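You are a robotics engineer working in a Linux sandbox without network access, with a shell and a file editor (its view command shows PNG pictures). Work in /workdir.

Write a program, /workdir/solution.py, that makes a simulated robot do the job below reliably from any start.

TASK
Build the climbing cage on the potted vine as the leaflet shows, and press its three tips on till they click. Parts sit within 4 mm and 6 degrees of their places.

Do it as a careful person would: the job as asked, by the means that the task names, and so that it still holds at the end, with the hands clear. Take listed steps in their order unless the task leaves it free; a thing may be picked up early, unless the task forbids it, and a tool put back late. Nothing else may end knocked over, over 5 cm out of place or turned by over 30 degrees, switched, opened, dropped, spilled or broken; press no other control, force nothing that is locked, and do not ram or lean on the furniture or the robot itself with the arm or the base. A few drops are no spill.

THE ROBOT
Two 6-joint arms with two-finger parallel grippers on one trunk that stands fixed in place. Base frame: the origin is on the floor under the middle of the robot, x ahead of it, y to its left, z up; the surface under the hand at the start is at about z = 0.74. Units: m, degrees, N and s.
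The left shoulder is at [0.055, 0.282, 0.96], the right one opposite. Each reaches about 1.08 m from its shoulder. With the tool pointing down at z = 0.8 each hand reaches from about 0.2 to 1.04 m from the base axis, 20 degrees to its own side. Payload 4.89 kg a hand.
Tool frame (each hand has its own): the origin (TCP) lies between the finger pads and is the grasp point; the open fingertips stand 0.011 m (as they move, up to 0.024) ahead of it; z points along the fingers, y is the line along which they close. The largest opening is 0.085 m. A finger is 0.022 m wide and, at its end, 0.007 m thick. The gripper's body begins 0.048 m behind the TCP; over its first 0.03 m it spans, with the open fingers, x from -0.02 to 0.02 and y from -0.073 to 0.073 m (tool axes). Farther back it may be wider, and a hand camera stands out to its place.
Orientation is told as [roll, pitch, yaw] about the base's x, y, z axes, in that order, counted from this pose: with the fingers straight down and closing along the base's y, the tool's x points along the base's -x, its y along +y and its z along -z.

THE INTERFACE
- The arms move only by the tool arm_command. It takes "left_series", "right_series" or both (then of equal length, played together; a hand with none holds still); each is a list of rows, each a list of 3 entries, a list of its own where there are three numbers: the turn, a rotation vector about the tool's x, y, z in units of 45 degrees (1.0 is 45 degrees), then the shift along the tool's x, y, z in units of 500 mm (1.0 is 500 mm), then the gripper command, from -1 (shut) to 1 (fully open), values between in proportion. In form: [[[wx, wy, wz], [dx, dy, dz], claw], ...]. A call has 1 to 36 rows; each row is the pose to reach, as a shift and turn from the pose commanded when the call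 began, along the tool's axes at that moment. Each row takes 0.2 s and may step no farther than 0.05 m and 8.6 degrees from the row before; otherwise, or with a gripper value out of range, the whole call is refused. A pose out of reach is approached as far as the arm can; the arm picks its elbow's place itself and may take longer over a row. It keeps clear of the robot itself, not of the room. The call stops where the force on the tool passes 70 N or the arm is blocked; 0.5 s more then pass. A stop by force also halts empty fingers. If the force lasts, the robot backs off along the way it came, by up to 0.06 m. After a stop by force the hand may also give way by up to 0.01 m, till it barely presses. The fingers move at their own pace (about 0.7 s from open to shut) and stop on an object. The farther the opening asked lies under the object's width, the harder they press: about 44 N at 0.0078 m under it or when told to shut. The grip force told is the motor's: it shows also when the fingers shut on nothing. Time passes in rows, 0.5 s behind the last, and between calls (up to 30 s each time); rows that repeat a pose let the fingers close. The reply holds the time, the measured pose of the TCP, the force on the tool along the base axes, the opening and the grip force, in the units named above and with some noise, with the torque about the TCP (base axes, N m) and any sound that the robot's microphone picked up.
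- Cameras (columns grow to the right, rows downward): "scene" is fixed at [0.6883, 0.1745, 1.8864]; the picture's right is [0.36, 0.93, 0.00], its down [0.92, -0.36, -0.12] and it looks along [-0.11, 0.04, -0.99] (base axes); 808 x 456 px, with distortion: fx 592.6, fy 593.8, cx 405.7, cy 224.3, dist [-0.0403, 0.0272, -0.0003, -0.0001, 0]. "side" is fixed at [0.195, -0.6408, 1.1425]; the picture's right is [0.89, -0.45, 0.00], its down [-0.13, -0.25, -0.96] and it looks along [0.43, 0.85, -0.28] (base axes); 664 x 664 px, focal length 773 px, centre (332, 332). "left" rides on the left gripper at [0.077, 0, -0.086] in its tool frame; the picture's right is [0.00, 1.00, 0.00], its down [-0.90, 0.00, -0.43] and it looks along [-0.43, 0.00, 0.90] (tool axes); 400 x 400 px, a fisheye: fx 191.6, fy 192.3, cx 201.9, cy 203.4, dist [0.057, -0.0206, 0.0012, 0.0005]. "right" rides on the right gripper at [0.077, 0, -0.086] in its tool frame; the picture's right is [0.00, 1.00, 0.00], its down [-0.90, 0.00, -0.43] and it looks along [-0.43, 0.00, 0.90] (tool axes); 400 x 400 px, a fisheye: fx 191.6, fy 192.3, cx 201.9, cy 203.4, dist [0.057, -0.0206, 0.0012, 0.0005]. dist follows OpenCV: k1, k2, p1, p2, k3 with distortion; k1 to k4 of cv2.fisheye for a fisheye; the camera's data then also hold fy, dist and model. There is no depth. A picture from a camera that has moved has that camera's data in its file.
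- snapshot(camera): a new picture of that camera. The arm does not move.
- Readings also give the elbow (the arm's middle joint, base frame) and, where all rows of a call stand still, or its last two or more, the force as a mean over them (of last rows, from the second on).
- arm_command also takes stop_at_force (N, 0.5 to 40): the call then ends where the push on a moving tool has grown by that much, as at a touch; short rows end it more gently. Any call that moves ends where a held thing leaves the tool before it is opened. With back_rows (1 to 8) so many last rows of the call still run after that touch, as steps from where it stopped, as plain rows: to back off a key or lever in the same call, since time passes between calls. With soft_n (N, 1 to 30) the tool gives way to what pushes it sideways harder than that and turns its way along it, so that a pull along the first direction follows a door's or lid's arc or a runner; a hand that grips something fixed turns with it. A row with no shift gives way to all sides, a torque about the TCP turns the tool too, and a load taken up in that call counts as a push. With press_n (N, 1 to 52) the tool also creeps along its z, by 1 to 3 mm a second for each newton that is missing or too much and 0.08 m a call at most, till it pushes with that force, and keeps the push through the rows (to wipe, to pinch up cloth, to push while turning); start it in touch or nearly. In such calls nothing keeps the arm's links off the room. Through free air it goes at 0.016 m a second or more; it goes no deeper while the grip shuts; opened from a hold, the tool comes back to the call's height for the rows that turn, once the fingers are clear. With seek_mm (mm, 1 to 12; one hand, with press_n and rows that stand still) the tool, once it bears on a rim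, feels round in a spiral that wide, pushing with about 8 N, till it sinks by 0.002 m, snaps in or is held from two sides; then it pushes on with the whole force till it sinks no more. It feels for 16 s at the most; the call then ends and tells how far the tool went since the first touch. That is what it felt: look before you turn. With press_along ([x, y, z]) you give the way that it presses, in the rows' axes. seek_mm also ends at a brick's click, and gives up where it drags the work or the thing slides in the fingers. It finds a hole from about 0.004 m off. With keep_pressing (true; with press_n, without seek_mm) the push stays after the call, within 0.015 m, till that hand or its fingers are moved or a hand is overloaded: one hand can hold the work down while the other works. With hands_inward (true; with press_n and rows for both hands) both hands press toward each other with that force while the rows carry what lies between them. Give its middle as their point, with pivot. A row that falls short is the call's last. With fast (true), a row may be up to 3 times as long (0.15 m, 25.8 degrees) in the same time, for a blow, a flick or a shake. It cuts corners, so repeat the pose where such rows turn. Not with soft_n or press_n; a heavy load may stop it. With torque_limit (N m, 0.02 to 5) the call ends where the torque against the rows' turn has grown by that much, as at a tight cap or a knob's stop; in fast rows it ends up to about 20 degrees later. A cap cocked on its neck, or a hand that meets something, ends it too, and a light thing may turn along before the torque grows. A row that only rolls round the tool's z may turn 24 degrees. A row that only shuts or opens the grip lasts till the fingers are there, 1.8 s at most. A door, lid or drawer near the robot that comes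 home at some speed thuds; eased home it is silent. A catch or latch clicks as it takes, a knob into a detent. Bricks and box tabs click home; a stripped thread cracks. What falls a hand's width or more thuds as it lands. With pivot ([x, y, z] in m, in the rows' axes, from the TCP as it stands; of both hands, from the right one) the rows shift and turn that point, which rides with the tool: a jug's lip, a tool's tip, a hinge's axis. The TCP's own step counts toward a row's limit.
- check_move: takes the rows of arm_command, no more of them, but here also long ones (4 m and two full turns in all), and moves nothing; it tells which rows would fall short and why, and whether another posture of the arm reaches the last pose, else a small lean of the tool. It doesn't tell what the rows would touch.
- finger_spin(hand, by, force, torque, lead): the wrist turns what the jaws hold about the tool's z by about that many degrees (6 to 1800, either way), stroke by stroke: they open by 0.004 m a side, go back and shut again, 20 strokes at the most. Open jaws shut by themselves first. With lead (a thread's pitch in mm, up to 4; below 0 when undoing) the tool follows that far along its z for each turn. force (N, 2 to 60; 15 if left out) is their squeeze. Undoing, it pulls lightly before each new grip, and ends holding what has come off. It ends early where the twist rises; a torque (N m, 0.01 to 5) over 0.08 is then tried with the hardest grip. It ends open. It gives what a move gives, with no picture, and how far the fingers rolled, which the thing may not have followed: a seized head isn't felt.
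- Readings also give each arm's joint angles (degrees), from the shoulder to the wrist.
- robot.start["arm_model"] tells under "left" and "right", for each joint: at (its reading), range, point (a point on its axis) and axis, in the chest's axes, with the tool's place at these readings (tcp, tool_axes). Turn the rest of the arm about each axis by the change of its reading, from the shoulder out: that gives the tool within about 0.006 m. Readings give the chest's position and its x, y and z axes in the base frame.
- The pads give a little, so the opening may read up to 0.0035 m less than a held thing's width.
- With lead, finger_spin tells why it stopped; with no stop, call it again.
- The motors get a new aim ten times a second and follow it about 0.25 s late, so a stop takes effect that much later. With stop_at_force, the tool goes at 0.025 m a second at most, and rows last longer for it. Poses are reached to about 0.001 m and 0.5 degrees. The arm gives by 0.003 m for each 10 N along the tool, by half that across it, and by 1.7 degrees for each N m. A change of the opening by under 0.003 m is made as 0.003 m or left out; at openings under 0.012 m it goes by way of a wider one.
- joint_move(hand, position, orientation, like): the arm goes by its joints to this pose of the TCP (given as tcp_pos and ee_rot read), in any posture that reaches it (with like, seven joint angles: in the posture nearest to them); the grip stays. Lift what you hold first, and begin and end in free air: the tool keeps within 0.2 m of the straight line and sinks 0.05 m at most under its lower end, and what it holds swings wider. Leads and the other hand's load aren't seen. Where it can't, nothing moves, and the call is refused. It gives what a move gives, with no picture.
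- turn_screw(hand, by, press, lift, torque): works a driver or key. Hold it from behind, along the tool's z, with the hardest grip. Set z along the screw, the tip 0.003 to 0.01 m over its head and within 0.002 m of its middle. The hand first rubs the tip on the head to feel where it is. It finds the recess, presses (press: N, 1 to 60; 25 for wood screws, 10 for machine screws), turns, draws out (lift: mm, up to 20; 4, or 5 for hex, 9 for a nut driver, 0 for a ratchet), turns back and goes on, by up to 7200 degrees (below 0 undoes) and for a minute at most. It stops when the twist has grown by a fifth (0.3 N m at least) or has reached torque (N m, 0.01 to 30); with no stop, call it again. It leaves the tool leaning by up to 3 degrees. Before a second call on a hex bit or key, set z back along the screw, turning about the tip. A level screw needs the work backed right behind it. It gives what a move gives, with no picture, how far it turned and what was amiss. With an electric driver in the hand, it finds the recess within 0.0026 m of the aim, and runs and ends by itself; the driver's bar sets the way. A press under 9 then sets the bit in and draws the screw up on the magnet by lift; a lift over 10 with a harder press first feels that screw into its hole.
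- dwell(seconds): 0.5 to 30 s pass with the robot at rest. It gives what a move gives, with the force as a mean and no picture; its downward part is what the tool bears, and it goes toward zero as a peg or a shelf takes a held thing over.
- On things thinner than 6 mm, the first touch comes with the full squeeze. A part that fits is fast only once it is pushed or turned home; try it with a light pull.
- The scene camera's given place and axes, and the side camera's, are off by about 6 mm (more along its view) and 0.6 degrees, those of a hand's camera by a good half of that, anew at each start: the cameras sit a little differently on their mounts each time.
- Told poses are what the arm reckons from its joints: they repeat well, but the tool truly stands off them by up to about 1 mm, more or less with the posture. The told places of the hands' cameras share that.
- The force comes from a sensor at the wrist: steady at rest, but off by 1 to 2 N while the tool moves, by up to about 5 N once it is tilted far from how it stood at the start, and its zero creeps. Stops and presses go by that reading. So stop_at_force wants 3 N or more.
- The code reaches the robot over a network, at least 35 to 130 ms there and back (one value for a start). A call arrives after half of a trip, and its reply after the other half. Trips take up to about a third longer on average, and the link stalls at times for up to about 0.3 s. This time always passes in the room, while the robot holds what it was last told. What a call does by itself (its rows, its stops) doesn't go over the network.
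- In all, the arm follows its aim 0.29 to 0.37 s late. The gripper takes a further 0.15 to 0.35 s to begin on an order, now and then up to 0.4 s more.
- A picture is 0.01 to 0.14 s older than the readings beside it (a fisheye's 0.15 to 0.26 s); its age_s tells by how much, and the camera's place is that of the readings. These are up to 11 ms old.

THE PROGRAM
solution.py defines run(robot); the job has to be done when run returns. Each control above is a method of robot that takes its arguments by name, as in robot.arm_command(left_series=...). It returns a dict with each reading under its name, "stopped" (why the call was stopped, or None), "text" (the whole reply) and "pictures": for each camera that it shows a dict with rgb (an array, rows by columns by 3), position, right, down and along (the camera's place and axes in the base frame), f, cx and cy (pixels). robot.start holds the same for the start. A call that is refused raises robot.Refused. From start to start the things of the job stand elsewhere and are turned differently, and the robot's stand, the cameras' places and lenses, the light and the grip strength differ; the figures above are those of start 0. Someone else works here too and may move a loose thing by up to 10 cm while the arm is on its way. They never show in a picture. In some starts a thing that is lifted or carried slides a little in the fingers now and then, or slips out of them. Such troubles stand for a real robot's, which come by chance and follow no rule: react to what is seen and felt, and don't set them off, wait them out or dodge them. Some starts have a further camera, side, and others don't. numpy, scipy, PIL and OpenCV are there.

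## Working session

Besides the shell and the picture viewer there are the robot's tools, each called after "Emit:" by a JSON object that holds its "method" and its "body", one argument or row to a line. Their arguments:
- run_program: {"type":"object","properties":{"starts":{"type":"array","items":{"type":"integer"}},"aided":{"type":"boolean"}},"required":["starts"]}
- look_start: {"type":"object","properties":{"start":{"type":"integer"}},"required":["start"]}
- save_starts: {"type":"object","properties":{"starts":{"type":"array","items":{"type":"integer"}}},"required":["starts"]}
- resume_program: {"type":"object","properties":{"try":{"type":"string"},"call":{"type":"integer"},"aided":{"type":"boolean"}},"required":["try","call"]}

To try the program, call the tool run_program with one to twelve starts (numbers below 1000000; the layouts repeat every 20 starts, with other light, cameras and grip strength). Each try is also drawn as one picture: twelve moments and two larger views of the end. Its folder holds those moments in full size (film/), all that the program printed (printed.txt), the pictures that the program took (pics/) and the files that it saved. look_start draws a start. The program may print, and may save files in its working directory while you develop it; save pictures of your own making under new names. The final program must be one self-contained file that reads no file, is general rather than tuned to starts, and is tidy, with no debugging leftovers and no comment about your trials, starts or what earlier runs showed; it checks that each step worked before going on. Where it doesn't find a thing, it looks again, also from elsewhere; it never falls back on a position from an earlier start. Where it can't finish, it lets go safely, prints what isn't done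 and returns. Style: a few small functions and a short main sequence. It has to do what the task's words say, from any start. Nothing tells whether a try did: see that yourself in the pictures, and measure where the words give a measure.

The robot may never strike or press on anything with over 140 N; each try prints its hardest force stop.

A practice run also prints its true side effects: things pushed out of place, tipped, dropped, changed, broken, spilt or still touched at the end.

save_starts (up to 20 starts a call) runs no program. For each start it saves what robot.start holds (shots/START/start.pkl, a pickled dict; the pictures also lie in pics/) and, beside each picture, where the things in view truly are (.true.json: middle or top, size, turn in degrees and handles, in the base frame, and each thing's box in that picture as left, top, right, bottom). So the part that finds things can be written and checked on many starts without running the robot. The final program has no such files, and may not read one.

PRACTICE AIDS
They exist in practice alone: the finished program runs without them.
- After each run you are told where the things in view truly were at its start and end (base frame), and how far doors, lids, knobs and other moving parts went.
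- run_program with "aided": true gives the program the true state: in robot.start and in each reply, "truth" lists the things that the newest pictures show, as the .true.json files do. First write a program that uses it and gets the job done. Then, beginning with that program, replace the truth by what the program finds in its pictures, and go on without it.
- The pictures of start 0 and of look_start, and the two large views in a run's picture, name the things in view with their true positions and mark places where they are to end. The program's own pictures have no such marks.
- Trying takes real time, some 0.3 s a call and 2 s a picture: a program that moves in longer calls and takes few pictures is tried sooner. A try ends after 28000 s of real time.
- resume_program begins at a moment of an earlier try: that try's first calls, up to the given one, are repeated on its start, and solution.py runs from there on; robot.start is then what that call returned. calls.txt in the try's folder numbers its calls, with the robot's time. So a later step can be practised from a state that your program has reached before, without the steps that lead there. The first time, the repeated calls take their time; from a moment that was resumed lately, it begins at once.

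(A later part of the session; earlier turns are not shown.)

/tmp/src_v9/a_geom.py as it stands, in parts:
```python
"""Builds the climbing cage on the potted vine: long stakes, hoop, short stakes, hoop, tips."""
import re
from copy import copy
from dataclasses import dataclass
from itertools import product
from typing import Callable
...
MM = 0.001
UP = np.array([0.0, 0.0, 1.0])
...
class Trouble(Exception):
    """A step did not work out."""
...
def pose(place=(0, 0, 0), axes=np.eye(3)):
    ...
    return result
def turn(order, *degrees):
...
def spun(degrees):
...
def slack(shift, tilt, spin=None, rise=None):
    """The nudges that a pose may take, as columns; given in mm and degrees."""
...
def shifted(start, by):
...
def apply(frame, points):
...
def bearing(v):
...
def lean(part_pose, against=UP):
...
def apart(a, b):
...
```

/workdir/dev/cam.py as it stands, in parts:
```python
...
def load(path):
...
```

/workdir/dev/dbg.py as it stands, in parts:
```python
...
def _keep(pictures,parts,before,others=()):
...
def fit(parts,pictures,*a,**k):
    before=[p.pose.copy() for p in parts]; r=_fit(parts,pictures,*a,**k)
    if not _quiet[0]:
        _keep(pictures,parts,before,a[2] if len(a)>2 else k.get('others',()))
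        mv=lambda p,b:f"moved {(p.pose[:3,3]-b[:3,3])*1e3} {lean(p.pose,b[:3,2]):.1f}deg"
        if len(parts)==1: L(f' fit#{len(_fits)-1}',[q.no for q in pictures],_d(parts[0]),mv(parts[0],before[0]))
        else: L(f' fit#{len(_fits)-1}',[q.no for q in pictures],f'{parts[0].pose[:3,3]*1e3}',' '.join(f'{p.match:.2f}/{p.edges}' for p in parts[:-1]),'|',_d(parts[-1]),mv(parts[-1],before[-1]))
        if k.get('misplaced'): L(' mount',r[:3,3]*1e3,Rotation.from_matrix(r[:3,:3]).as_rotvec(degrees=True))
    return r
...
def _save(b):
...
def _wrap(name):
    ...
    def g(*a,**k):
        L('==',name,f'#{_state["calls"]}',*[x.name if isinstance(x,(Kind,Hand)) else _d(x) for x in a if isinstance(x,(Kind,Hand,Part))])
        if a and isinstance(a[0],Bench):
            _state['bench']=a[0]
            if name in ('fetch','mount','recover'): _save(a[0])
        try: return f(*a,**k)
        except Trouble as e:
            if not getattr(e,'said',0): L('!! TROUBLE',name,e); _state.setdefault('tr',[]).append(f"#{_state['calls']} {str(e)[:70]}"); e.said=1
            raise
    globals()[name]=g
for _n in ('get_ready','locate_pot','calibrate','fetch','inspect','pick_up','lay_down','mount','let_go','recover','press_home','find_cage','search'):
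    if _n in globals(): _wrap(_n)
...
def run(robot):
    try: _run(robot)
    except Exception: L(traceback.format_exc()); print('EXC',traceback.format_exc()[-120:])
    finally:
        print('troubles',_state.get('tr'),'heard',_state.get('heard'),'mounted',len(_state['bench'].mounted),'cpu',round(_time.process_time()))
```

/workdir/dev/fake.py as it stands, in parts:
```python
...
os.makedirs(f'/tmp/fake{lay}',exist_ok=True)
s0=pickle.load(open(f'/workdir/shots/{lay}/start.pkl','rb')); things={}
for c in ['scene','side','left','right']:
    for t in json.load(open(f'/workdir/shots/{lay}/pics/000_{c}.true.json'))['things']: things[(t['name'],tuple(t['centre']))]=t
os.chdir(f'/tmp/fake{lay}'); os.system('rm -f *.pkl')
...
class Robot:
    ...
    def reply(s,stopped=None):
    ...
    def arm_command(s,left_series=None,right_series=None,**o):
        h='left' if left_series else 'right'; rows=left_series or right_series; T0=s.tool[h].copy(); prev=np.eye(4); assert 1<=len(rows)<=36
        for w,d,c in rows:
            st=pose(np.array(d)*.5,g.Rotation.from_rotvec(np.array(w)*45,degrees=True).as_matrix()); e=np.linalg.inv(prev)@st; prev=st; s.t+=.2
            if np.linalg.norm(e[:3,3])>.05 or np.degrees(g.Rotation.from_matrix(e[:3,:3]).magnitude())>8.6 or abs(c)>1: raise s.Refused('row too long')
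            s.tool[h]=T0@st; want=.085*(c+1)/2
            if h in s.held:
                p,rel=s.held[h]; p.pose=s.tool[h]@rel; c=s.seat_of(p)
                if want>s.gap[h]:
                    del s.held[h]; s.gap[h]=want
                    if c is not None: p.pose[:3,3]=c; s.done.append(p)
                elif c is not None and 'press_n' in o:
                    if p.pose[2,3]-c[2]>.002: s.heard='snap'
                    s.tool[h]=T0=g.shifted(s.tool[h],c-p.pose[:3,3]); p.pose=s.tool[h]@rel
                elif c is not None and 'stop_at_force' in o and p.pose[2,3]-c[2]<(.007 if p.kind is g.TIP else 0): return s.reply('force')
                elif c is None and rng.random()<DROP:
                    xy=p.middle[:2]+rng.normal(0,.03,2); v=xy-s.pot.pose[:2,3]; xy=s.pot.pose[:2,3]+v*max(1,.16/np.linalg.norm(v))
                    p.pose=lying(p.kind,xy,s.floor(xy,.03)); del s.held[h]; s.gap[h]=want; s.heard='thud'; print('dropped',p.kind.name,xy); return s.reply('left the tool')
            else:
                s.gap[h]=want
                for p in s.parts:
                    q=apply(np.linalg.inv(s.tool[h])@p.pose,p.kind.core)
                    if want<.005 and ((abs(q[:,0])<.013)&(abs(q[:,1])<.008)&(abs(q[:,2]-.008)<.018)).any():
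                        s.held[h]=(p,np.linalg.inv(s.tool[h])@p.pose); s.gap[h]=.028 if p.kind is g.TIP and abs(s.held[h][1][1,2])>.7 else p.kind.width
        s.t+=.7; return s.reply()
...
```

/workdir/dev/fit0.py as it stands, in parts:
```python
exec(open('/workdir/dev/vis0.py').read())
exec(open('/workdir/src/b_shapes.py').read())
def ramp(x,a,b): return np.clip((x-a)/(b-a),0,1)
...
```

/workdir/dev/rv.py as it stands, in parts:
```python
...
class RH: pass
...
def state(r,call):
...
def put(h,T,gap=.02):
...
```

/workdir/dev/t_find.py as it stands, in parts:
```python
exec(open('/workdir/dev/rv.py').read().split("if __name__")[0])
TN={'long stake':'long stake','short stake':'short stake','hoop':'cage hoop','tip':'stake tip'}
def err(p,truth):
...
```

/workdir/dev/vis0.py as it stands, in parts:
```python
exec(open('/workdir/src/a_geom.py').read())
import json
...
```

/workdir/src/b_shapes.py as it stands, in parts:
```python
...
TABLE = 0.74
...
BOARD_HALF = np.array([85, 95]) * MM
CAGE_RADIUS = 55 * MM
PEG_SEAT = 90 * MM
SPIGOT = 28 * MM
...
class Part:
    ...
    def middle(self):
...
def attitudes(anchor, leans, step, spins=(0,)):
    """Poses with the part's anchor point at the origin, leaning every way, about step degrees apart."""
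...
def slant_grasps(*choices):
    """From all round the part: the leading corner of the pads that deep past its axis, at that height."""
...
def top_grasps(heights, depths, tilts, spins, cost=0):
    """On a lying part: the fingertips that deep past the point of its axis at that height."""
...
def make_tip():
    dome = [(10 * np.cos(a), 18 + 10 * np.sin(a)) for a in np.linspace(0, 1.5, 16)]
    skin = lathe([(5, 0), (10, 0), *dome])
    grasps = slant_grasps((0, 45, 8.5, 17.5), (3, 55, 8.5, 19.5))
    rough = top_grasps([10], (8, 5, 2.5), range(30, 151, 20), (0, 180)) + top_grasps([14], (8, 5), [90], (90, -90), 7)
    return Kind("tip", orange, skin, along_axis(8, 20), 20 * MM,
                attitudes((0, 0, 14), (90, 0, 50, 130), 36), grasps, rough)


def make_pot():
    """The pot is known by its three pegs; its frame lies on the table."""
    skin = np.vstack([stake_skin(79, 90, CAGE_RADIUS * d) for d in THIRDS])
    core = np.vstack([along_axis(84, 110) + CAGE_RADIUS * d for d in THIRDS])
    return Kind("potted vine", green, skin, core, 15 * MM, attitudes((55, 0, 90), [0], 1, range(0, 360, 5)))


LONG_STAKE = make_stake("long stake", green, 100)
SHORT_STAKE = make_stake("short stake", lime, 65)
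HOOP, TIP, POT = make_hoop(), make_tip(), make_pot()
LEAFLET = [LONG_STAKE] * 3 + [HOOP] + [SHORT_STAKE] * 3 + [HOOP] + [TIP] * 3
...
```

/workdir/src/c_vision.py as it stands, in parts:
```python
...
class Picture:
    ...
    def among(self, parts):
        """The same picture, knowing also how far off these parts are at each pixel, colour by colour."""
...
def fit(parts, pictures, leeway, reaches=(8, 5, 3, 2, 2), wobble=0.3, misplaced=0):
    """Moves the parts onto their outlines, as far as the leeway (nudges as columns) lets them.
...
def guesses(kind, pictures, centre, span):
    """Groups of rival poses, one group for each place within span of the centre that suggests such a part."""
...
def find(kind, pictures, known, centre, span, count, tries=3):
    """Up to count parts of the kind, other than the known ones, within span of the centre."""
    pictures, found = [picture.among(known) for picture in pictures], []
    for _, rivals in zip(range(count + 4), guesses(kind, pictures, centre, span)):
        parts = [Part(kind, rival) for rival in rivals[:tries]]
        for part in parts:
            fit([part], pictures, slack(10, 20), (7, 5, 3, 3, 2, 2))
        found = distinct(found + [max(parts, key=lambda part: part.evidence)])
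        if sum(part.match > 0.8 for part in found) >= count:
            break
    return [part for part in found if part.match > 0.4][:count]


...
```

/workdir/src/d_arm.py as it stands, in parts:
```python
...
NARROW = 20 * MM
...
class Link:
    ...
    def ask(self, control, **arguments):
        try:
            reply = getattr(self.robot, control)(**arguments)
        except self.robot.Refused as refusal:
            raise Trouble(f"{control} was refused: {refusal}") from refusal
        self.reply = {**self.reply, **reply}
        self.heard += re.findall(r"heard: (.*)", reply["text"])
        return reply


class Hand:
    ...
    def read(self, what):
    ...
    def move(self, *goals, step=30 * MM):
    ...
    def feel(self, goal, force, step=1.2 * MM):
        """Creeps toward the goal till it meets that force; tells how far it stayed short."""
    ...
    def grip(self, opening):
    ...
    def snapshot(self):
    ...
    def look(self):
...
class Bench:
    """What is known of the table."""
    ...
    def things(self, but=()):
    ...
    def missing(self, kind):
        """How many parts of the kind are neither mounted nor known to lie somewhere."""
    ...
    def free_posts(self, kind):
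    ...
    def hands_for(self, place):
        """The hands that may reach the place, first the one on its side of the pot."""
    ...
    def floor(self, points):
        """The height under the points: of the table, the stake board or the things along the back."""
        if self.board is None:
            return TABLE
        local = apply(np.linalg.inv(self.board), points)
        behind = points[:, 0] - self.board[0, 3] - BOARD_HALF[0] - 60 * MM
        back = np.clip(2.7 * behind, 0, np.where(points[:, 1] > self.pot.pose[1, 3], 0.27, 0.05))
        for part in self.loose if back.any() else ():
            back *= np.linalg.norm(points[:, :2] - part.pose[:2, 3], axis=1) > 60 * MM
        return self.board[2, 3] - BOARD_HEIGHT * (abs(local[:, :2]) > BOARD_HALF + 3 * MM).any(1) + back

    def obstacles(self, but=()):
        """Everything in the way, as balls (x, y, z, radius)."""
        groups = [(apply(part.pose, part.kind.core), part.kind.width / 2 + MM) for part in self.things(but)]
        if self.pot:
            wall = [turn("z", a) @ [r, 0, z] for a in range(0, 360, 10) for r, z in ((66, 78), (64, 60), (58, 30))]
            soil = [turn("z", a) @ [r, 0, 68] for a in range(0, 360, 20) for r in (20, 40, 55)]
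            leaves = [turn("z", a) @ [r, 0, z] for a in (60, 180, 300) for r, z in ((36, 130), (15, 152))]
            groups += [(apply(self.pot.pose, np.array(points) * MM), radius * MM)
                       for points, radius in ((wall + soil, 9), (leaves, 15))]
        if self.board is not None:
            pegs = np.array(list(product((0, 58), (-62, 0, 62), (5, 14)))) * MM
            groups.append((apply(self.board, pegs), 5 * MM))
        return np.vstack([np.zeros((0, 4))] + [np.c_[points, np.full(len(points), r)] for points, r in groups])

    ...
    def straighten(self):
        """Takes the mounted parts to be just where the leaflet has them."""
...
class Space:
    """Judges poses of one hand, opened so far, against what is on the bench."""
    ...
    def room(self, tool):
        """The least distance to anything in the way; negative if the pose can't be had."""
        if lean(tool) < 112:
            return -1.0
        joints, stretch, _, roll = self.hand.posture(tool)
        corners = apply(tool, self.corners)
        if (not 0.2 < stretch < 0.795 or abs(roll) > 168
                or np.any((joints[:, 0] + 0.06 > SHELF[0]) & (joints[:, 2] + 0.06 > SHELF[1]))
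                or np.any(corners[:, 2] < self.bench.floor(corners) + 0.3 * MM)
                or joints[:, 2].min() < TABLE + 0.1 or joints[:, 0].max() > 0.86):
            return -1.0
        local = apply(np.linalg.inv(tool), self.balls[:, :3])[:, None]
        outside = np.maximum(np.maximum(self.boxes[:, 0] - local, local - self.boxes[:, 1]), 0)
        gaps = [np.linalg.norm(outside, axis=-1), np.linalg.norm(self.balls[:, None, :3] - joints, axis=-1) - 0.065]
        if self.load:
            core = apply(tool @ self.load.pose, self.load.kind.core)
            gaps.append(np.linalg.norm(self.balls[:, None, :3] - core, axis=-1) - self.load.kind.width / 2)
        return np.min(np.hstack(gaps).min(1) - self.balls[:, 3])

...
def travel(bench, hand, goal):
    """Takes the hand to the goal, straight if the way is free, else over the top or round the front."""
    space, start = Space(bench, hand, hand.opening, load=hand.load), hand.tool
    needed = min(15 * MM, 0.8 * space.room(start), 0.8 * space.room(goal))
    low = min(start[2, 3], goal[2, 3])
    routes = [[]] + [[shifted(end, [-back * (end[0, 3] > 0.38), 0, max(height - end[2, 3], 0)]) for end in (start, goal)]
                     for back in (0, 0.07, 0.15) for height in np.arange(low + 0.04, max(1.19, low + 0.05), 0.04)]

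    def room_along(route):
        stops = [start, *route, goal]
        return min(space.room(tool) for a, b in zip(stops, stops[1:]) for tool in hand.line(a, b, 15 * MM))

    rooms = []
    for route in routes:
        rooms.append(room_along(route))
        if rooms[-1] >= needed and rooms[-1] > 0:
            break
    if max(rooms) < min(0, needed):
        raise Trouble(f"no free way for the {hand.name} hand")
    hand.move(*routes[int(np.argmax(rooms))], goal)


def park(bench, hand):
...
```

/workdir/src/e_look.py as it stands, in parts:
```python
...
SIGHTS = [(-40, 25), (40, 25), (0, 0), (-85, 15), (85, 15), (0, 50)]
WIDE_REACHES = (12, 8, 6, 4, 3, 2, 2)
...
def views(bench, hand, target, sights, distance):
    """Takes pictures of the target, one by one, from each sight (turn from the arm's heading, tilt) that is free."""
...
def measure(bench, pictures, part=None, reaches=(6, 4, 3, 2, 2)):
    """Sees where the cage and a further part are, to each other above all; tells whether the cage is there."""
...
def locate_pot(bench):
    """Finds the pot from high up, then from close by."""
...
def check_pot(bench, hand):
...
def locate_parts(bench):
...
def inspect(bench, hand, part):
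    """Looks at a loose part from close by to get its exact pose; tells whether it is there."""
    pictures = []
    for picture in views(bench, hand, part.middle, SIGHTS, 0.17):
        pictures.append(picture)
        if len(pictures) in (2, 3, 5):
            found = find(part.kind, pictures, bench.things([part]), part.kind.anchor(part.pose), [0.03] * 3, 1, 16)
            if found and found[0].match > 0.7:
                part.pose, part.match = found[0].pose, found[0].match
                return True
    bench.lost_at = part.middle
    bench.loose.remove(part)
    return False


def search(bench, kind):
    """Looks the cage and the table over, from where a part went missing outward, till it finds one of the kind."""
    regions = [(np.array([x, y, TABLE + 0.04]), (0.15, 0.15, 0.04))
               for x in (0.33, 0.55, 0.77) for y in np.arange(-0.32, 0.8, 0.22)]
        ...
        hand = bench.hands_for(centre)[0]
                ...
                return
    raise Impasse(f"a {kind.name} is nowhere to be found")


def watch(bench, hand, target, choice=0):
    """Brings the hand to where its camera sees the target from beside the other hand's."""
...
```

```bash
cd /workdir && python3 - <<'E'
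def sub(f,a,b):
    s=open(f).read(); assert s.count(a)==1,(f,a); open(f,'w').write(s.replace(a,b))
f='src/e_look.py'
sub(f,"raise Impasse(","raise Trouble(")
sub(f,'''    pictures = []
    for picture in views(bench, hand, part.middle, SIGHTS, 0.17):
        pictures.append(picture)
        if len(pictures) in (2, 3, 5):
            found = find(part.kind, pictures, bench.things([part]), part.kind.anchor(part.pose), [0.03] * 3, 1, 16)
            if found and found[0].match > 0.7:
                part.pose, part.match = found[0].pose, found[0].match
                return True
''','''    pictures, anchor = [], (part.pose @ np.linalg.inv(part.kind.attitudes[0]))[:3, 3]
    for picture in views(bench, hand, part.middle, SIGHTS, 0.17):
        pictures.append(picture)
        if len(pictures) > 1:
            found = find(part.kind, pictures, bench.things([part]), anchor, [0.03] * 3, 1, 27 if part.kind is TIP else 6)
            if found and found[0].match > 0.7:
                part.pose, part.match = found[0].pose, found[0].match
                return True
''')
sub('src/a_geom.py',"from itertools import product","from itertools import islice, product")
sub('src/a_geom.py',"import re\n","import re\nfrom contextlib import suppress\n")
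sub('src/c_vision.py',"    for _, rivals in zip(range(count + 4), guesses(kind, pictures, centre, span)):","    for rivals in islice(guesses(kind, pictures, centre, span), count + 4):")
sub('src/b_shapes.py',"CAGE_RADIUS = 55 * MM\n","PEG_PITCH = 62 * MM\nCAGE_RADIUS = 55 * MM\n")
sub('src/d_arm.py',"Space(bench, hand, hand.opening, load=hand.load), hand.tool","Space(bench, hand, max(hand.opening, hand.gap * bool(hand.load)), load=hand.load), hand.tool")
sub('src/d_arm.py',"np.array(list(product((0, 58), (-62, 0, 62), (5, 14)))) * MM","np.array(list(product((0, 58 * MM), (-PEG_PITCH, 0, PEG_PITCH), (5 * MM, 14 * MM))))")
E
cat > src/f_task.py <<'E'


# ---------------------------------------------------------------- choosing grasps

def backed(tool, distance):
    return tool @ pose(-distance * UP)


def keel_down(part):
    """A round part's pose, spun so that its x axis points as far down as it can."""
    if part.kind is HOOP or lean(part.pose) < 10:
        return part.pose
    return part.pose @ spun(bearing(-part.pose[2, :2]))


def span(kind, grasp):
    """How wide the part is between the pads."""
    return 28 * MM if abs(grasp[2, 1]) > 0.7 else kind.width


def best_goal(bench, hand, kind, grasp, places, rise):
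    """The best way to bring a part, held so, to one of the places: (merit, the part's pose there)."""
    space = Space(bench, hand, span(kind, grasp) + 10 * MM)
    goals = [place @ spun(a) for place in places for a in range(0, 360, 120 if kind is HOOP else 15)]
    tools = [goal @ grasp for goal in goals]
    merits = [space.merit(tool, shifted(tool, rise * UP), backed(tool, 50 * MM)) for tool in tools]
    return max(zip(merits, goals), key=lambda option: option[0], default=(-np.inf, None))


def ranked_grasps(bench, hand, part, grasps):
    """The grasps that there is room for, the best first: (merit, grasp)."""
    spaces = {width: Space(bench, hand, width + 12 * MM, [part]) for width in {span(part.kind, g) for _, g in grasps}}
    options, start = [], keel_down(part)
    for cost, grasp in grasps:
        tool, space = start @ grasp, spaces[span(part.kind, grasp)]
        options.append((space.merit(tool, backed(tool, 50 * MM), shifted(tool, 40 * MM * UP)) - cost, grasp))
    return sorted((option for option in options if option[0] > -np.inf), key=lambda option: -option[0])


def best_grasp(bench, hand, part, grasps, places):
    """The grasp that has the most room both here and at one of the places, or None."""
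    options = ((merit + best_goal(bench, hand, part.kind, grasp, places, 70 * MM)[0], grasp)
               for merit, grasp in ranked_grasps(bench, hand, part, grasps))
    options = islice((option for option in options if option[0] > -np.inf), 8)
    return max(options, key=lambda option: option[0], default=(0, None))[1]


def free_spots(bench, kind):
    """Poses for laying a part on the bare table in front, so that it can be taken for mounting."""
    balls, size, spots = bench.obstacles(), np.ptp(kind.core, axis=0).max() / 2 + 55 * MM, []
    for x, across in product((0.40, 0.34), (0.27, 0.19, 0.35, 0.12)):
        place = np.array([x, bench.pot.pose[1, 3] + across * (1 if kind is HOOP else -1), TABLE])
        if np.linalg.norm(balls[:, :2] - place[:2], axis=1).min() > size and bench.floor(place[None] + [size, 0, 0]) < TABLE + 5 * MM:
            spots += [pose(place + kind.width / 2 * UP, turn("yz", 90, heading)) @ pose(-kind.core.mean(0))
                      if kind is not HOOP else pose(place) @ spun(heading) for heading in (0, -40, -80, 40)]
    usable = (s for s in spots if ranked_grasps(bench, bench.hands_for(s[:3, 3])[0], Part(kind, s), kind.grasps))
    return [shifted(spot, 1.5 * MM * UP) for spot in islice(usable, 6)]


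def next_post(bench, hand, kind):
    """The farthest post that still lacks such a part."""
    return max(bench.free_posts(kind), key=lambda post: np.linalg.norm(bench.seat(kind, post)[0][:3, 3] - hand.base))


def posts_under(bench, kind, part_pose):
    """The free posts (one at most) whose spigots are inside a part at that pose."""
    seats = {post: bench.seat(kind, post) for post in bench.free_posts(kind)}
    return [post for post, (seat, standing) in seats.items() if lean(part_pose) < 10
            and apart(part_pose, shifted(seat, 0.3 * standing * UP)) < 0.45 * standing]


# ---------------------------------------------------------------- taking and laying down

def holds(hand):
    return hand.load is not None and hand.gap > hand.load.kind.width - 4 * MM


def take(bench, hand, part, grasp):
    """Shuts the fingers on a loose part."""
    tool, width = keel_down(part) @ grasp, span(part.kind, grasp)
    hand.opening = width + 12 * MM
    travel(bench, hand, backed(tool, 50 * MM))
    seen = Part(part.kind, part.pose)
    fit([seen], [hand.look().among(bench.things([part]))], slack(1.5, 2), (4, 3, 2))
    if seen.match < 0.45 or np.linalg.norm(seen.middle - part.middle) > 3 * MM:
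        raise Trouble(f"the {part.kind.name} is not where it was")
    hand.move(backed(tool, 20 * MM), step=10 * MM)
    reached = hand.feel(tool, 6, 2.5 * MM) < 4 * MM
    held = np.linalg.inv(hand.tool) @ keel_down(part)
    if reached:
        hand.grip(0)
    if not reached or abs(hand.gap - width) > 3.5 * MM:
        hand.grip(width + 12 * MM)
        raise Trouble(f"the fingers missed the {part.kind.name}")
    bench.loose.remove(part)
    part.pose, part.holder, hand.load = held, hand, part


def lift(hand):
    hand.move(shifted(hand.tool, 25 * MM * UP), step=4 * MM)
    hand.move(shifted(hand.tool, 25 * MM * UP), step=10 * MM)


def let_go(bench, hand):
    """Opens the fingers a little and draws them back; the part counts as loose again."""
    part, hand.load = hand.load, None
    part.pose, part.holder = hand.tool @ part.pose, None
    bench.loose.append(part)
    hand.grip(hand.gap + 10 * MM)
    hand.move(backed(hand.tool, 50 * MM), step=8 * MM)
    hand.opening = NARROW


def lay_down(bench, hand):
    kind, grasp = hand.load.kind, np.linalg.inv(hand.load.pose)
    park(bench, hand.other)
    spots = free_spots(bench, kind)
    for height in (0, 5 * MM, 15 * MM):
        merit, spot = best_goal(bench, hand, kind, grasp, [shifted(s, height * UP) for s in spots], 50 * MM)
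        if merit > -np.inf:
            travel(bench, hand, shifted(spot @ grasp, 30 * MM * UP))
            hand.feel(shifted(spot @ grasp, -(height + 1.5 * MM) * UP), 4)
            return let_go(bench, hand)
    raise Trouble(f"there is no room to lay the {kind.name} down")


def take_for_mounting(bench, hand, part):
    """Takes the part in a grasp fit for mounting it, after laying it elsewhere if need be; tells whether it could."""
    kind = part.kind
    for _ in range(3):
        if not inspect(bench, hand, part):
            raise Trouble(f"the {kind.name} is not where it was")
        post, = posts_under(bench, kind, part.pose) or [next_post(bench, hand, kind)]
        grasp = best_grasp(bench, hand, part, kind.grasps, [bench.seat(kind, post)[0]])
        if grasp is not None:
            take(bench, hand, part, grasp)
            return True
        grasp = best_grasp(bench, hand, part, kind.rough_grasps, free_spots(bench, kind))
        if grasp is None:
            return False
        take(bench, hand, part, grasp)
        lift(hand)
        lay_down(bench, hand)
    return False


def fetch(bench, kind):
    """Gives the hand that has taken a part of the kind."""
    while bench.missing(kind) > 0:
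        search(bench, kind)
    parts = [part for part in bench.loose if part.kind is kind]
    for part in sorted(parts, key=lambda p: (np.linalg.norm(p.middle - bench.pot.middle) > 0.1 and p.middle[2] < 0.9, p.middle[1]))[::1]:
        for hand in bench.hands_for(part.middle):
            if take_for_mounting(bench, hand, part):
                return hand
    raise Trouble(f"there is no room to take a {kind.name}")


# ---------------------------------------------------------------- mounting

def look_with_both(bench, hand, reaches):
    part, pictures = hand.load, [hand.look(), hand.other.snapshot()]
    if not holds(hand):
        raise Trouble(f"the {part.kind.name} slipped out")
    former = part.pose
    for swing in (0, 20, -20):
        part.pose = pose(15 * MM * UP, turn("y", swing)) @ pose(-15 * MM * UP) @ former
        if measure(bench, pictures, part, reaches) and part.match > 0.5:
            return
    part.pose = former
    raise Trouble(f"the {part.kind.name} and the cage can't be made out")


def line_up(bench, hand, post, spin):
    """Brings the held part right over its spigots; gives the tool's pose for the part seated."""
    part = hand.load
    for attempt in range(5):
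        look_with_both(bench, hand, WIDE_REACHES[2 * bool(attempt):])
        seat, standing = bench.seat(part.kind, post)
        tool = seat @ spin @ np.linalg.inv(part.pose)
        now, hover = hand.tool @ part.pose, shifted(seat, (standing + 7 * MM) * UP)
        if apart(now, hover) < 2 * MM and lean(now) < 1.5:
            return tool
        hand.move(shifted(tool, (standing + 7 * MM) * UP), step=5 * MM)
    raise Trouble(f"the {part.kind.name} won't line up")


def try_on(bench, hand, post, view):
    """Lowers the held part onto its spigots, with the other hand's camera looking on."""
    part = hand.load
    seat, standing = bench.seat(part.kind, post)
    merit, goal = best_goal(bench, hand, part.kind, np.linalg.inv(part.pose), [seat], 70 * MM)
    if merit == -np.inf:
        raise Trouble(f"there is no room to mount the {part.kind.name}")
    travel(bench, hand, shifted(goal @ np.linalg.inv(part.pose), (standing + 28 * MM) * UP))
    watch(bench, hand.other, seat[:3, 3] + standing * UP, view)
    for _ in range(2):
        tool = line_up(bench, hand, post, np.linalg.inv(seat) @ goal)
        hand.move(shifted(tool, (standing + 3 * MM) * UP), step=2 * MM)
        if hand.feel(shifted(tool, -2 * MM * UP), 5) < (13 if part.kind is TIP else 7) * MM and holds(hand):
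            return
        hand.move(shifted(tool, (standing + 7 * MM) * UP), step=4 * MM)
    raise Trouble(f"the {part.kind.name} won't go on")


def set_on(bench, hand, post):
    """Tries the part on, a second time with the cage found anew and watched from elsewhere."""
    lift(hand)
    try:
        try_on(bench, hand, post, 0)
    except Trouble:
        if not holds(hand):
            raise
        lift(hand)
        check_pot(bench, hand.other)
        park(bench, hand.other)
        try_on(bench, hand, post, 1)


def press_home(bench, hand):
    """Pushes the held tip down; tells whether it clicked."""
    heard = len(bench.link.heard)
    for force in (20, 30):
        hand.feel(shifted(hand.tool, -35 * MM * UP), force, MM)
        if any("snap" in sound or "click" in sound for sound in bench.link.heard[heard:]):
            return True
    return False


def mount(bench, hand):
    """Puts the held part in its place and sees that it sits there."""
    part, kind = hand.load, hand.load.kind
    posts = posts_under(bench, kind, hand.tool @ part.pose)
    post, = posts or [next_post(bench, hand, kind)]
    if posts and kind is TIP:
        watch(bench, hand.other, bench.seat(kind, post)[0][:3, 3])
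    else:
        set_on(bench, hand, post)
    clicked = kind is TIP and press_home(bench, hand)
    let_go(bench, hand)
    measure(bench, [hand.look(), hand.other.snapshot()], part)
    if not clicked and (part.match < 0.4 or apart(part.pose, bench.seat(kind, post)[0]) > 3.5 * MM):
        raise Trouble(f"the {kind.name} does not sit in its place")
    bench.loose.remove(part)
    bench.mounted.append((post, part))


# ---------------------------------------------------------------- the job

def stand_back(bench):
    """Draws the hands back from whatever they were at and parks them."""
    for hand in bench.hands:
        if hand.load and not holds(hand):
            bench.lost_at, hand.load = hand.tool[:3, 3], None
            hand.grip(NARROW)
        if hand.load:
            lift(hand)
        elif Space(bench, hand, hand.gap).room(hand.tool) < 15 * MM:
            hand.move(backed(hand.tool, 50 * MM), step=8 * MM)
        hand.opening = 0 if hand.load else NARROW
    for hand in sorted(bench.hands, key=lambda hand: -hand.side * hand.tool[1, 3]):
        park(bench, hand)


def empty_hands(bench):
    for hand in bench.hands:
        if holds(hand):
            lay_down(bench, hand)


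def build(bench):
    """Takes its bearings, then mounts what is still to be mounted."""
    stand_back(bench)
    locate_pot(bench)
    empty_hands(bench)
    locate_parts(bench)
    for kind in LEAFLET[len(bench.mounted):]:
        mount(bench, fetch(bench, kind))


def run(robot):
    bench, setbacks = Bench(robot), []
    while len(bench.mounted) < len(LEAFLET) and setbacks.count(len(bench.mounted)) < PATIENCE:
        try:
            build(bench)
        except Trouble as trouble:
            print(f"Setback: {trouble}.")
            setbacks.append(len(bench.mounted))
    for step in (stand_back, empty_hands, stand_back):
        with suppress(Trouble):
            step(bench)
    undone = [kind.name for kind in LEAFLET[len(bench.mounted):]]
    print(f"Not mounted: {', '.join(undone)}." if undone else "The cage is built and its tips are pressed on.")
E
sed -i 's/^SHELF = /PATIENCE = 5                # setbacks at one part before giving up\nSHELF = /' src/d_arm.py
python3 - <<'E'
def sub(f,a,b):
    s=open(f).read(); assert s.count(a)==1,(f,a); open(f,'w').write(s.replace(a,b))
sub('/workdir/src/f_task.py',"    for part in sorted(parts, key=lambda p: (np.linalg.norm(p.middle - bench.pot.middle) > 0.1 and p.middle[2] < 0.9, p.middle[1]))[::1]:",
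 "    for part in sorted(parts, key=lambda p: (apart(pose(p.middle * [1, 1, 0]), pose(bench.pot.middle * [1, 1, 0])) > 0.1, p.middle[1])):")
f='/workdir/dev/dbg.py'
sub(f,"_keep(pictures,parts,before,a[2] if len(a)>2 else k.get('others',()))","_keep(pictures,parts,before)")
sub(f,"('get_ready','locate_pot','calibrate','fetch','inspect','pick_up','lay_down','mount','let_go','recover','press_home','find_cage','search')","('build','locate_pot','check_pot','locate_parts','calibrate','fetch','inspect','take','lay_down','mount','try_on','let_go','press_home','search')")
sub(f,"if name in ('fetch','mount','recover'): _save(a[0])","if name in ('fetch','mount','build','take','lay_down'): _save(a[0])")
sub(f,"print('troubles',_state.get('tr'),'heard'","print('troubles',[t.split()[0] for t in _state.get('tr',[])],'heard'")
f='/workdir/dev/fake.py'
sub(f,"""                elif c is not None and 'press_n' in o:
                    if p.pose[2,3]-c[2]>.002: s.heard='snap'
                    s.tool[h]=T0=g.shifted(s.tool[h],c-p.pose[:3,3]); p.pose=s.tool[h]@rel
""","""                elif c is not None and o.get('stop_at_force',0)>15:
                    if p.pose[2,3]-c[2]>.002: s.heard='snap'
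                    s.tool[h]=T0=g.shifted(s.tool[h],c-p.pose[:3,3]); p.pose=s.tool[h]@rel; return s.reply('force')
""")
E
dev/mk.sh && (timeout 570 python3 dev/fake.py 7 > /tmp/a.txt 2>&1 & DROP=0.004 timeout 570 python3 dev/fake.py 3 > /tmp/b.txt 2>&1; wait); cat /tmp/a.txt /tmp/b.txt
```

```text
1299 solution.py
The cage is built and its tips are pressed on.
troubles [] heard ['snap', 'snap', 'snap'] mounted 11 cpu 110
layout 7 done 11 t 683
dropped hoop [0.7 0.2]
Setback: the hoop slipped out.
Setback: there is no room to take a tip.
Setback: there is no room to take a tip.
Setback: there is no room to take a tip.
Setback: there is no room to take a tip.
Setback: there is no room to take a tip.
Not mounted: tip, tip, tip.
troubles ['#197', '#442', '#512', '#582', '#652', '#722'] heard ['thud'] mounted 8 cpu 229
layout 3 done 8 t 1140
```

```bash
cd /workdir && rm -rf runs/900_start3 && cp -r /tmp/fake3 runs/900_start3 && grep -v "^  t" runs/900_start3/log.txt | sed -n '/== fetch.*tip/,$p' | head -30 | cut -c1-200; ls runs/900_start3/s*.pkl | tail -12
cat > /tmp/t.py <<'E'
exec(open('/workdir/dev/rv.py').read().split("if __name__")[0])
import glob
n=sorted(int(f[-8:-4]) for f in glob.glob('runs/900_start3/s0*.pkl'))[-1]
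b=state('900_3',n); h=b.hands[1]
print(b.board[:3,3],b.pot.pose[:3,3]); sp=free_spots(b,TIP); print([s[:3,3] for s in sp])
for p in b.loose:
    print(p.pose[:3,3],lean(p.pose),bearing(p.pose[:3,2]),len(ranked_grasps(b,h,p,TIP.grasps)),len(ranked_grasps(b,h,p,TIP.rough_grasps)))
E
python3 /tmp/t.py
```

```text
== fetch #412 tip
== inspect #412 right tip [703.5 -89.  754. ] lean 95.5/12 m0.99/154
 find#75 tip [121, 122]  [704.5 -89.6 750. ] lean 89.8/15 m1.00/175
== inspect #420 right tip [644.8 -21.3 761.4] lean 90.3/-67 m1.00/178
 find#76 tip [123, 124]  [645.3 -21.3 760. ] lean 92.3/-66 m1.00/175
== inspect #426 left tip [645.3 -21.3 760. ] lean 92.3/-66 m1.00/178
 find#77 tip [125, 126]  [645.3 -21.  759.4] lean 89.7/-67 m1.00/147
== inspect #434 right tip [767.6  -1.1 765.1] lean 96.2/5 m0.95/82
 find#78 tip [127, 128]  [771.2  -0.3 759.1] lean 90.0/5 m1.00/171
!! TROUBLE fetch there is no room to take a tip
== build #442
== locate_pot #443
 fit#79 [129, 130, 131, 132] [616.  250.7 740.2] 0.59/170 0.83/107 0.81/190 0.78/114 0.86/508 0.92/87 0.82/225 0.78/92 | hoop [ 616.   250.8 1007.3] lean 0.1/31 m0.88/645 moved [3.4 3.  0.3] 0.1deg
 fit#80 [129, 130, 131, 132] [617.  251.2 740.1] 0.58/169 0.83/103 0.80/191 0.75/110 0.85/500 0.93/84 0.83/227 0.77/91 | hoop [ 617.   251.2 1007.2] lean 0.0/-2 m0.88/650 moved [-7.8 -0.7  0.2] 0.0deg
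 fit#81 [129, 130, 131, 132] [616.8 251.6 740.1] 0.60/169 0.81/105 0.80/188 0.76/113 0.85/502 0.93/90 0.82/232 0.77/87 | hoop [ 616.7  251.6 1007.2] lean 0.1/-50 m0.88/646 moved [-3.  -3.6  0.2] 0.1de
 fit#82 [129, 130, 131, 132] [618.5 252.  739.8] 0.60/167 0.75/98 0.78/184 0.77/115 0.83/485 0.91/85 0.81/236 0.71/85 | hoop [ 618.1  252.2 1007.1] lean 0.2/-107 m0.88/631 moved [-20.   -2.6   0.1] 0.
 fit#83 [129, 130, 131, 132] [616.3 251.  740.2] 0.58/170 0.83/109 0.80/192 0.77/112 0.86/509 0.92/87 0.82/225 0.78/91 | hoop [ 616.3  251.1 1007.3] lean 0.1/22 m0.88/643 moved [0.2 0.3 0.3] 0.1deg
== check_pot #456 left
 fit#84 [133, 134, 135] [671.  241.7 740. ] 0.20/39 0.02/4 0.36/60 0.53/88 0.13/86 0.00/0 0.67/142 0.71/141 | hoop [ 671.   241.7 1007. ] lean 0.0/60 m0.07/58 moved [-6.2 -1.8  0. ] 0.0deg
 fit#85 [133, 134, 135] [615.9 250.6 740. ] 0.77/101 0.74/77 0.70/79 0.81/105 0.88/714 0.93/183 0.92/221 0.95/166 | hoop [ 616.   250.6 1007.1] lean 0.2/19 m0.92/1028 moved [1.2 4.7 0.1] 0.2deg
 fit#86 [133, 134, 135] [684.  248.2 739.3] 0.12/25 0.05/8 0.20/33 0.04/6 0.10/62 0.00/0 0.45/103 0.04/8 | hoop [ 683.8  248.  1006.1] lean 0.2/-114 m0.04/28 moved [-3.4  3.4 -0.9] 0.2deg
 fit#87 [133, 134, 135] [616.1 251.5 740. ] 0.77/103 0.74/76 0.74/79 0.82/107 0.88/715 0.93/181 0.92/208 0.95/170 | hoop [ 616.2  251.5 1007.1] lean 0.2/15 m0.92/1026 moved [-0.9 -5.   0.1] 0.2deg
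 fit#88 [133, 134, 135] [616. 251. 740.] 0.76/99 0.76/78 0.71/79 0.83/107 0.87/713 0.93/182 0.91/209 0.96/170 | hoop [ 616.1  251.  1007.1] lean 0.2/17 m0.92/1028 moved [0.1 0.3 0.1] 0.2deg
== locate_parts #465
 find#89 tip [139, 140, 141]  [644.9 -21.  761.3] lean 88.2/-68 m0.99/188;  [703.3 -89.  754. ] lean 94.7/13 m1.00/154;  [767.6  -1.8 764.9] lean 95.5/7 m1.00/97
== fetch #484 tip
== inspect #484 right tip [703.3 -89.  754. ] lean 94.7/13 m1.00/154
 find#90 tip [142, 143]  [704.4 -89.6 750.1] lean 89.5/15 m1.00/171
== inspect #490 right tip [644.9 -21.  761.3] lean 88.2/-68 m0.99/188
 find#91 tip [144, 145]  [645.1 -21.4 760.2] lean 92.7/-66 m1.00/171
runs/900_start3/s0380.pkl
runs/900_start3/s0387.pkl
runs/900_start3/s0393.pkl
runs/900_start3/s0412.pkl
runs/900_start3/s0442.pkl
runs/900_start3/s0484.pkl
runs/900_start3/s0512.pkl
runs/900_start3/s0554.pkl
runs/900_start3/s0582.pkl
runs/900_start3/s0624.pkl
runs/900_start3/s0652.pkl
runs/900_start3/s0694.pkl
[0.69 0.03 0.75] [0.62 0.25 0.74]
[]
[ 0.64 -0.02  0.76] 95.46960027950284 -65.37290043327275 2 30
[ 0.7  -0.09  0.75] 94.5299866912293 12.93984347878303 0 5
[0.79 0.   0.76] 88.99586290117274 -173.09133899840666 2 33
```

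```bash
cd /workdir && python3 - <<'E'
def sub(f,a,b):
    s=open(f).read(); assert s.count(a)==1,(f,a); open(f,'w').write(s.replace(a,b))
sub('src/d_arm.py',"self.bench.floor(corners) + 0.3 * MM)","self.bench.floor(corners) - MM)")
sub('src/b_shapes.py',"slant_grasps((0, 45, 8.5, 17.5), (3, 55, 8.5, 19.5))","slant_grasps((0, 45, 8.5, 17.5), (3, 55, 8.5, 19.5), (7, 45, 6, 15.5))")
sub('src/f_task.py','''    balls, size, spots = bench.obstacles(), np.ptp(kind.core, axis=0).max() / 2 + 55 * MM, []
    for x, across in product((0.40, 0.34), (0.27, 0.19, 0.35, 0.12)):
        place = np.array([x, bench.pot.pose[1, 3] + across * (1 if kind is HOOP else -1), TABLE])
        if np.linalg.norm(balls[:, :2] - place[:2], axis=1).min() > size and bench.floor(place[None] + [size, 0, 0]) < TABLE + 5 * MM:
            spots += [pose(place + kind.width / 2 * UP, turn("yz", 90, heading)) @ pose(-kind.core.mean(0))
                      if kind is not HOOP else pose(place) @ spun(heading) for heading in (0, -40, -80, 40)]
''','''    balls, size, spots = bench.obstacles(), np.ptp(kind.core, axis=0).max() / 2 + 55 * MM, []
    lying = np.eye(4) if kind is HOOP else pose(kind.width / 2 * UP, turn("y", 90)) @ pose(-kind.core.mean(0))
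    for x, across in product((0.40, 0.34), (0.27, 0.19, 0.35, 0.12)):
        place = np.array([x, bench.pot.pose[1, 3] + (across if kind is HOOP else -across), 0])
        floor = bench.floor(place + np.outer([0, size], [1, 0, 0]))
        if np.linalg.norm(balls[:, :2] - place[:2], axis=1).min() > size and np.ptp(floor) < MM:
            spots += [pose(place + floor[0] * UP) @ spun(heading) @ lying for heading in (0, -40, -80, 40)]
''')
sub('src/d_arm.py','''        if self.board is None:
            return TABLE
''','''        if self.board is None:
            return np.full(len(points), TABLE)
''')
E
python3 /tmp/t.py
cat > dev/t_grasp.py <<'E'
exec(open('/workdir/dev/rv.py').read().split("if __name__")[0])
for lay in range(int(sys.argv[1]),int(sys.argv[2])):
    things={}
    for c in ['scene','side','left','right']:
        try:
            for t in json.load(open(f'shots/{lay}/pics/000_{c}.true.json'))['things']: things[(t['name'],tuple(t['centre']))]=t
        except FileNotFoundError: pass
    of=lambda n:[t for k,t in things.items() if k[0]==n]
    rob=RH(); rob.start=pickle.load(open(f'shots/{lay}/start.pkl','rb')); b=Bench(rob)
    for h in b.hands: put(h,h.rest)
    t=of('potted vine')[0]; b.pot=Part(POT,pose([*t['centre'][:2],.74])@spun(t['yaw']+90))
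    a=[np.array(t['centre']) for t in of('short stake')]+[np.array(t['centre'])-[.058,0,0] for t in of('long stake')]
    b.board=pose([np.median([c[0] for c in a]),(min(c[1] for c in a)+max(c[1] for c in a))/2,.749])
    b.mounted=[(None if k is HOOP else i%4,Part(k,np.eye(4))) for i,k in enumerate(LEAFLET[:8])]; b.straighten()
    h=b.hands[1]; out=[]; t0=time.time(); sp=free_spots(b,TIP)
    for t in of('stake tip'):
        res=[]
        for flip in (90,-90):
            R=turn('yz',t['tilt'],t['yaw']+flip); b.loose=[Part(TIP,pose(q['centre'],R)@pose(-.014*UP)) for q in of('stake tip')]; p=b.loose[of('stake tip').index(t)]
            res.append(f"{len(ranked_grasps(b,h,p,TIP.grasps))}/{len(ranked_grasps(b,h,p,TIP.rough_grasps))}")
        out.append(f"{np.array(t['centre'])*1e3-b.board[:3,3]*1e3} t{t['tilt']} y{t['yaw']:.0f}: "+' '.join(res))
    print(lay,len(sp),' | '.join(out),flush=True)
E
(python3 dev/t_grasp.py 0 10 > /tmp/a.txt 2>&1 & python3 dev/t_grasp.py 10 20 > /tmp/b.txt 2>&1; wait); cat /tmp/a.txt /tmp/b.txt; grep -h "find.* tip" runs/009_start7/log.txt | tail -3 | cut -c1-250
```

```text
[0.69 0.03 0.75] [0.62 0.25 0.74]
[array([ 0.39, -0.02,  0.75]), array([ 0.39, -0.01,  0.75]), array([ 0.4 , -0.01,  0.75]), array([ 0.39, -0.03,  0.75]), array([0.39, 0.06, 0.75]), array([0.39, 0.07, 0.75])]
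[ 0.64 -0.02  0.76] 95.46960027950284 -65.37290043327275 3 39
[ 0.7  -0.09  0.75] 94.5299866912293 12.93984347878303 0 5
[0.79 0.   0.76] 88.99586290117274 -173.09133899840666 4 42
0 6 [-69.  31.  10.] t90 y-158: 3/41 4/39 | [-96. -17.   4.] t130 y-96: 0/64 0/33 | [  82. -110.    1.] t90 y-155: 0/24 3/24
1 6 [-92.  80.   8.] t56 y97: 11/20 6/29 | [-42.  21.  10.] t90 y-56: 3/32 0/32 | [  6. 120.   1.] t90 y-72: 0/3 0/3
2 6 [-102.    -7.5    1. ] t90 y111: 0/6 1/7 | [-62.  -79.5  10. ] t90 y43: 3/50 3/48 | [-38.   85.5  10. ] t90 y-87: 0/10 0/10
3 6 [  28. -116.    1.] t90 y86: 0/20 0/20 | [ 95. -29.   4.] t133 y96: 0/29 0/13 | [-39. -64.  10.] t90 y-105: 1/32 3/32
4 6 [ 29. 109.   3.] t123 y-171: 0/40 0/12 | [-64.  35.  10.] t90 y-170: 3/36 0/36 | [103.  93.   1.] t90 y10: 0/16 0/18
5 6 [113.   5.   1.] t90 y-92: 0/26 3/26 | [-112.  -44.    1.] t90 y44: 3/17 1/25 | [-33. -44.  10.] t90 y172: 0/38 0/20
6 6 [-58.  62.  14.] t0 y-90: 22/7 22/17 | [122. -94.   1.] t90 y167: 0/28 0/24 | [-34. -50.  10.] t90 y13: 0/12 0/30
7 6 [ 46.  119.5   1. ] t90 y-81: 0/18 0/18 | [-101.    89.5    1. ] t90 y177: 0/20 0/20 | [-80.   19.5  10. ] t90 y121: 2/34 4/39
8 6 [-130.   49.    1.] t90 y-138: 3/38 3/38 | [-58.   0.  14.] t0 y-90: 34/27 34/19 | [-111.  -79.    1.] t90 y168: 1/22 0/29
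9 6 [-68.  73.  10.] t90 y10: 0/35 4/32 | [-63. -34.  10.] t90 y104: 1/33 3/35 | [ -50. -130.    1.] t90 y54: 3/47 3/37
10 6 [-71.  92.  10.] t90 y34: 4/36 4/40 | [-39.  44.  10.] t90 y-156: 3/38 2/34 | [-128.   27.    1.] t90 y-36: 0/42 3/42
11 6 [-32.  49.  10.] t90 y80: 3/36 3/40 | [-59. 110.   1.] t90 y84: 0/0 0/0 | [  17. -108.    3.] t124 y-12: 0/54 0/23
12 6 [ -52. -110.    4.] t137 y7: 0/75 0/49 | [-76. 102.   1.] t90 y-99: 0/0 0/0 | [-73.  -7.  10.] t90 y-118: 3/52 3/45
13 6 [-109.  -61.    1.] t90 y-153: 0/17 1/10 | [-39.  49.  10.] t90 y-69: 3/24 0/24 | [-46. -55.  10.] t90 y-75: 3/29 0/29
14 6 [-70. -73.  10.] t90 y15: 4/39 4/43 | [-105.   51.    1.] t90 y36: 0/8 0/11 | [   2. -126.    1.] t90 y-122: 1/33 1/31
15 6 [-53.5  68.   14. ] t0 y-94: 20/21 20/19 | [-62.5 -18.   10. ] t90 y-174: 3/30 0/26 | [-81.5 -58.   10. ] t90 y-20: 4/49 6/49
16 6 [-55.  35.  10.] t90 y-8: 0/36 3/36 | [-33. -28.  10.] t90 y96: 3/38 3/38 | [-101.  -55.    1.] t90 y-170: 0/6 0/6
17 6 [-39.  64.  10.] t90 y57: 0/28 3/22 | [-65.  15.  10.] t90 y172: 3/28 0/28 | [-93. -24.   7.] t62 y92: 9/15 3/28
18 6 [-146.  -31.    1.] t90 y178: 3/47 3/47 | [-53.  37.  10.] t90 y-96: 3/44 3/44 | [ -69. -119.    1.] t90 y116: 1/10 0/12
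19 6 [105.  17.   1.] t90 y-66: 0/3 0/6 | [-35. -20.  10.] t90 y-172: 3/32 0/34 | [-54.  72.  10.] t90 y116: 0/22 1/22
 find#74 tip [121, 122]  [ 392.5 -313.4  748.3] lean 82.4/63 m0.99/143
 find#87 tip [134, 135, 136]  [701.7  73.1 762.1] lean 122.2/-105 m0.70/33;  [822.6 301.8 770.8] lean 126.0/-44 m0.55/32;  [877.7 478.6 749.3] lean 86.7/-139 m0.36/31
 find#88 tip [137, 138, 139]  [715.7  57.1 746.9] lean 84.3/-170 m1.00/150;  [473.2 335.5 756.8] lean 101.2/-84 m0.67/37;  [468.4 340.1 737.1] lean 24.7/-47 m0.62/34
```

```bash
cd /workdir && python3 - <<'E'
def sub(f,a,b):
    s=open(f).read(); assert s.count(a)==1,(f,a); open(f,'w').write(s.replace(a,b))
sub('src/b_shapes.py',"    rough = top_grasps([10], (8, 5, 2.5), range(30, 151, 20), (0, 180)) + top_grasps([14], (8, 5), [90], (90, -90), 7)\n",
"""    rough = top_grasps((10, 3, 19), (8, 5, 2.5), range(30, 151, 20), (0, 180))
    rough += [(cost + abs(aside), grasp @ pose([aside * MM, 0, 0]))
              for cost, grasp in top_grasps([14], (8, 5), [90], (90, -90), 5) for aside in (0, -5, 5)]
""")
sub('src/d_arm.py',"BOARD_HALF + 3 * MM).any(1)","BOARD_HALF + 2 * MM).any(1)")
E
cat > dev/t_grasp2.py <<'E'
exec(open('/workdir/dev/rv.py').read().split("if __name__")[0])
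rng=np.random.default_rng(int(sys.argv[1])); rob=RH(); rob.start=pickle.load(open('shots/0/start.pkl','rb')); b=Bench(rob)
for h in b.hands: put(h,h.rest)
bad=0;N=0;t0=time.time()
while time.time()-t0<150:
    b.board=pose([rng.choice([.59,.59,.64,.69]),rng.uniform(-.17,.03),.749]); b.pot=Part(POT,pose(b.board[:3,3]+[rng.uniform(-.115,.015),rng.uniform(.2,.27),-.009])@spun(rng.uniform(0,120)))
    b.mounted=[(None if k is HOOP else i%4,Part(k,np.eye(4))) for i,k in enumerate(LEAFLET[:8])]; b.straighten()
    c=np.r_[rng.uniform(-.125,.125,2),0]; yaw=rng.uniform(0,360); T=pose(b.board[:3,3]+c+.01*UP,turn('yz',90,yaw))@pose(-.014*UP)
    sk=apply(np.linalg.inv(b.board)@T,TIP.skin[:,:3]); on=(abs(sk[:,:2])<BOARD_HALF).all(1)
    if (abs(c[:2])<BOARD_HALF-.004).all():
        if min(np.hypot(sk[:,0]-x,sk[:,1]-y).min() for x in (0,.058) for y in (-.062,0,.062))<.008: continue
    elif on.any(): continue
    else: T=shifted(T,-.009*UP)
    p=Part(TIP,T); b.loose=[p]; N+=1
    g=ranked_grasps(b,b.hands[1],p,TIP.grasps) or ranked_grasps(b,b.hands[1],p,TIP.rough_grasps)
    if not g: bad+=1; print('none',c[:2]*1e3,round(yaw),'pot',(b.pot.pose[:2,3]-p.middle[:2])*1e3,'board',b.board[:2,3],'left:',len(ranked_grasps(b,b.hands[0],p,TIP.rough_grasps)))
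print(bad,N)
E
(python3 dev/t_grasp2.py 0 > /tmp/a.txt 2>&1 & python3 dev/t_grasp2.py 1 > /tmp/b.txt 2>&1; wait); cat /tmp/a.txt /tmp/b.txt; python3 dev/t_grasp.py 11 13
```

```text
none [ 19.35 119.87] 245 pot [-16.37  89.82] board [ 0.64 -0.15] left: 0
none [ -4.17 114.21] 54 pot [-51.94 121.36] board [ 0.59 -0.04] left: 0
none [ 32.38 114.88] 148 pot [-52.67 104.99] board [ 0.59 -0.13] left: 0
none [ -4.65 110.87] 318 pot [-35.06 110.74] board [ 0.59 -0.13] left: 0
none [ 29.8  112.22] 158 pot [-55.19  99.41] board [ 0.64 -0.14] left: 0
5 899
none [-39.9 123.9] 53 pot [14.02 84.  ] board [ 0.69 -0.09] left: 0
none [ 29.65 112.57] 330 pot [-15.22  89.44] board [ 0.64 -0.03] left: 0
none [ 17.89 115.5 ] 132 pot [-36.59 109.39] board [0.59 0.  ] left: 0
3 977
11 6 [-32.  49.  10.] t90 y80: 3/94 3/106 | [-59. 110.   1.] t90 y84: 0/12 0/10 | [  17. -108.    3.] t124 y-12: 0/169 0/83
12 6 [ -52. -110.    4.] t137 y7: 0/196 0/154 | [-76. 102.   1.] t90 y-99: 0/0 0/0 | [-73.  -7.  10.] t90 y-118: 3/149 3/140
```

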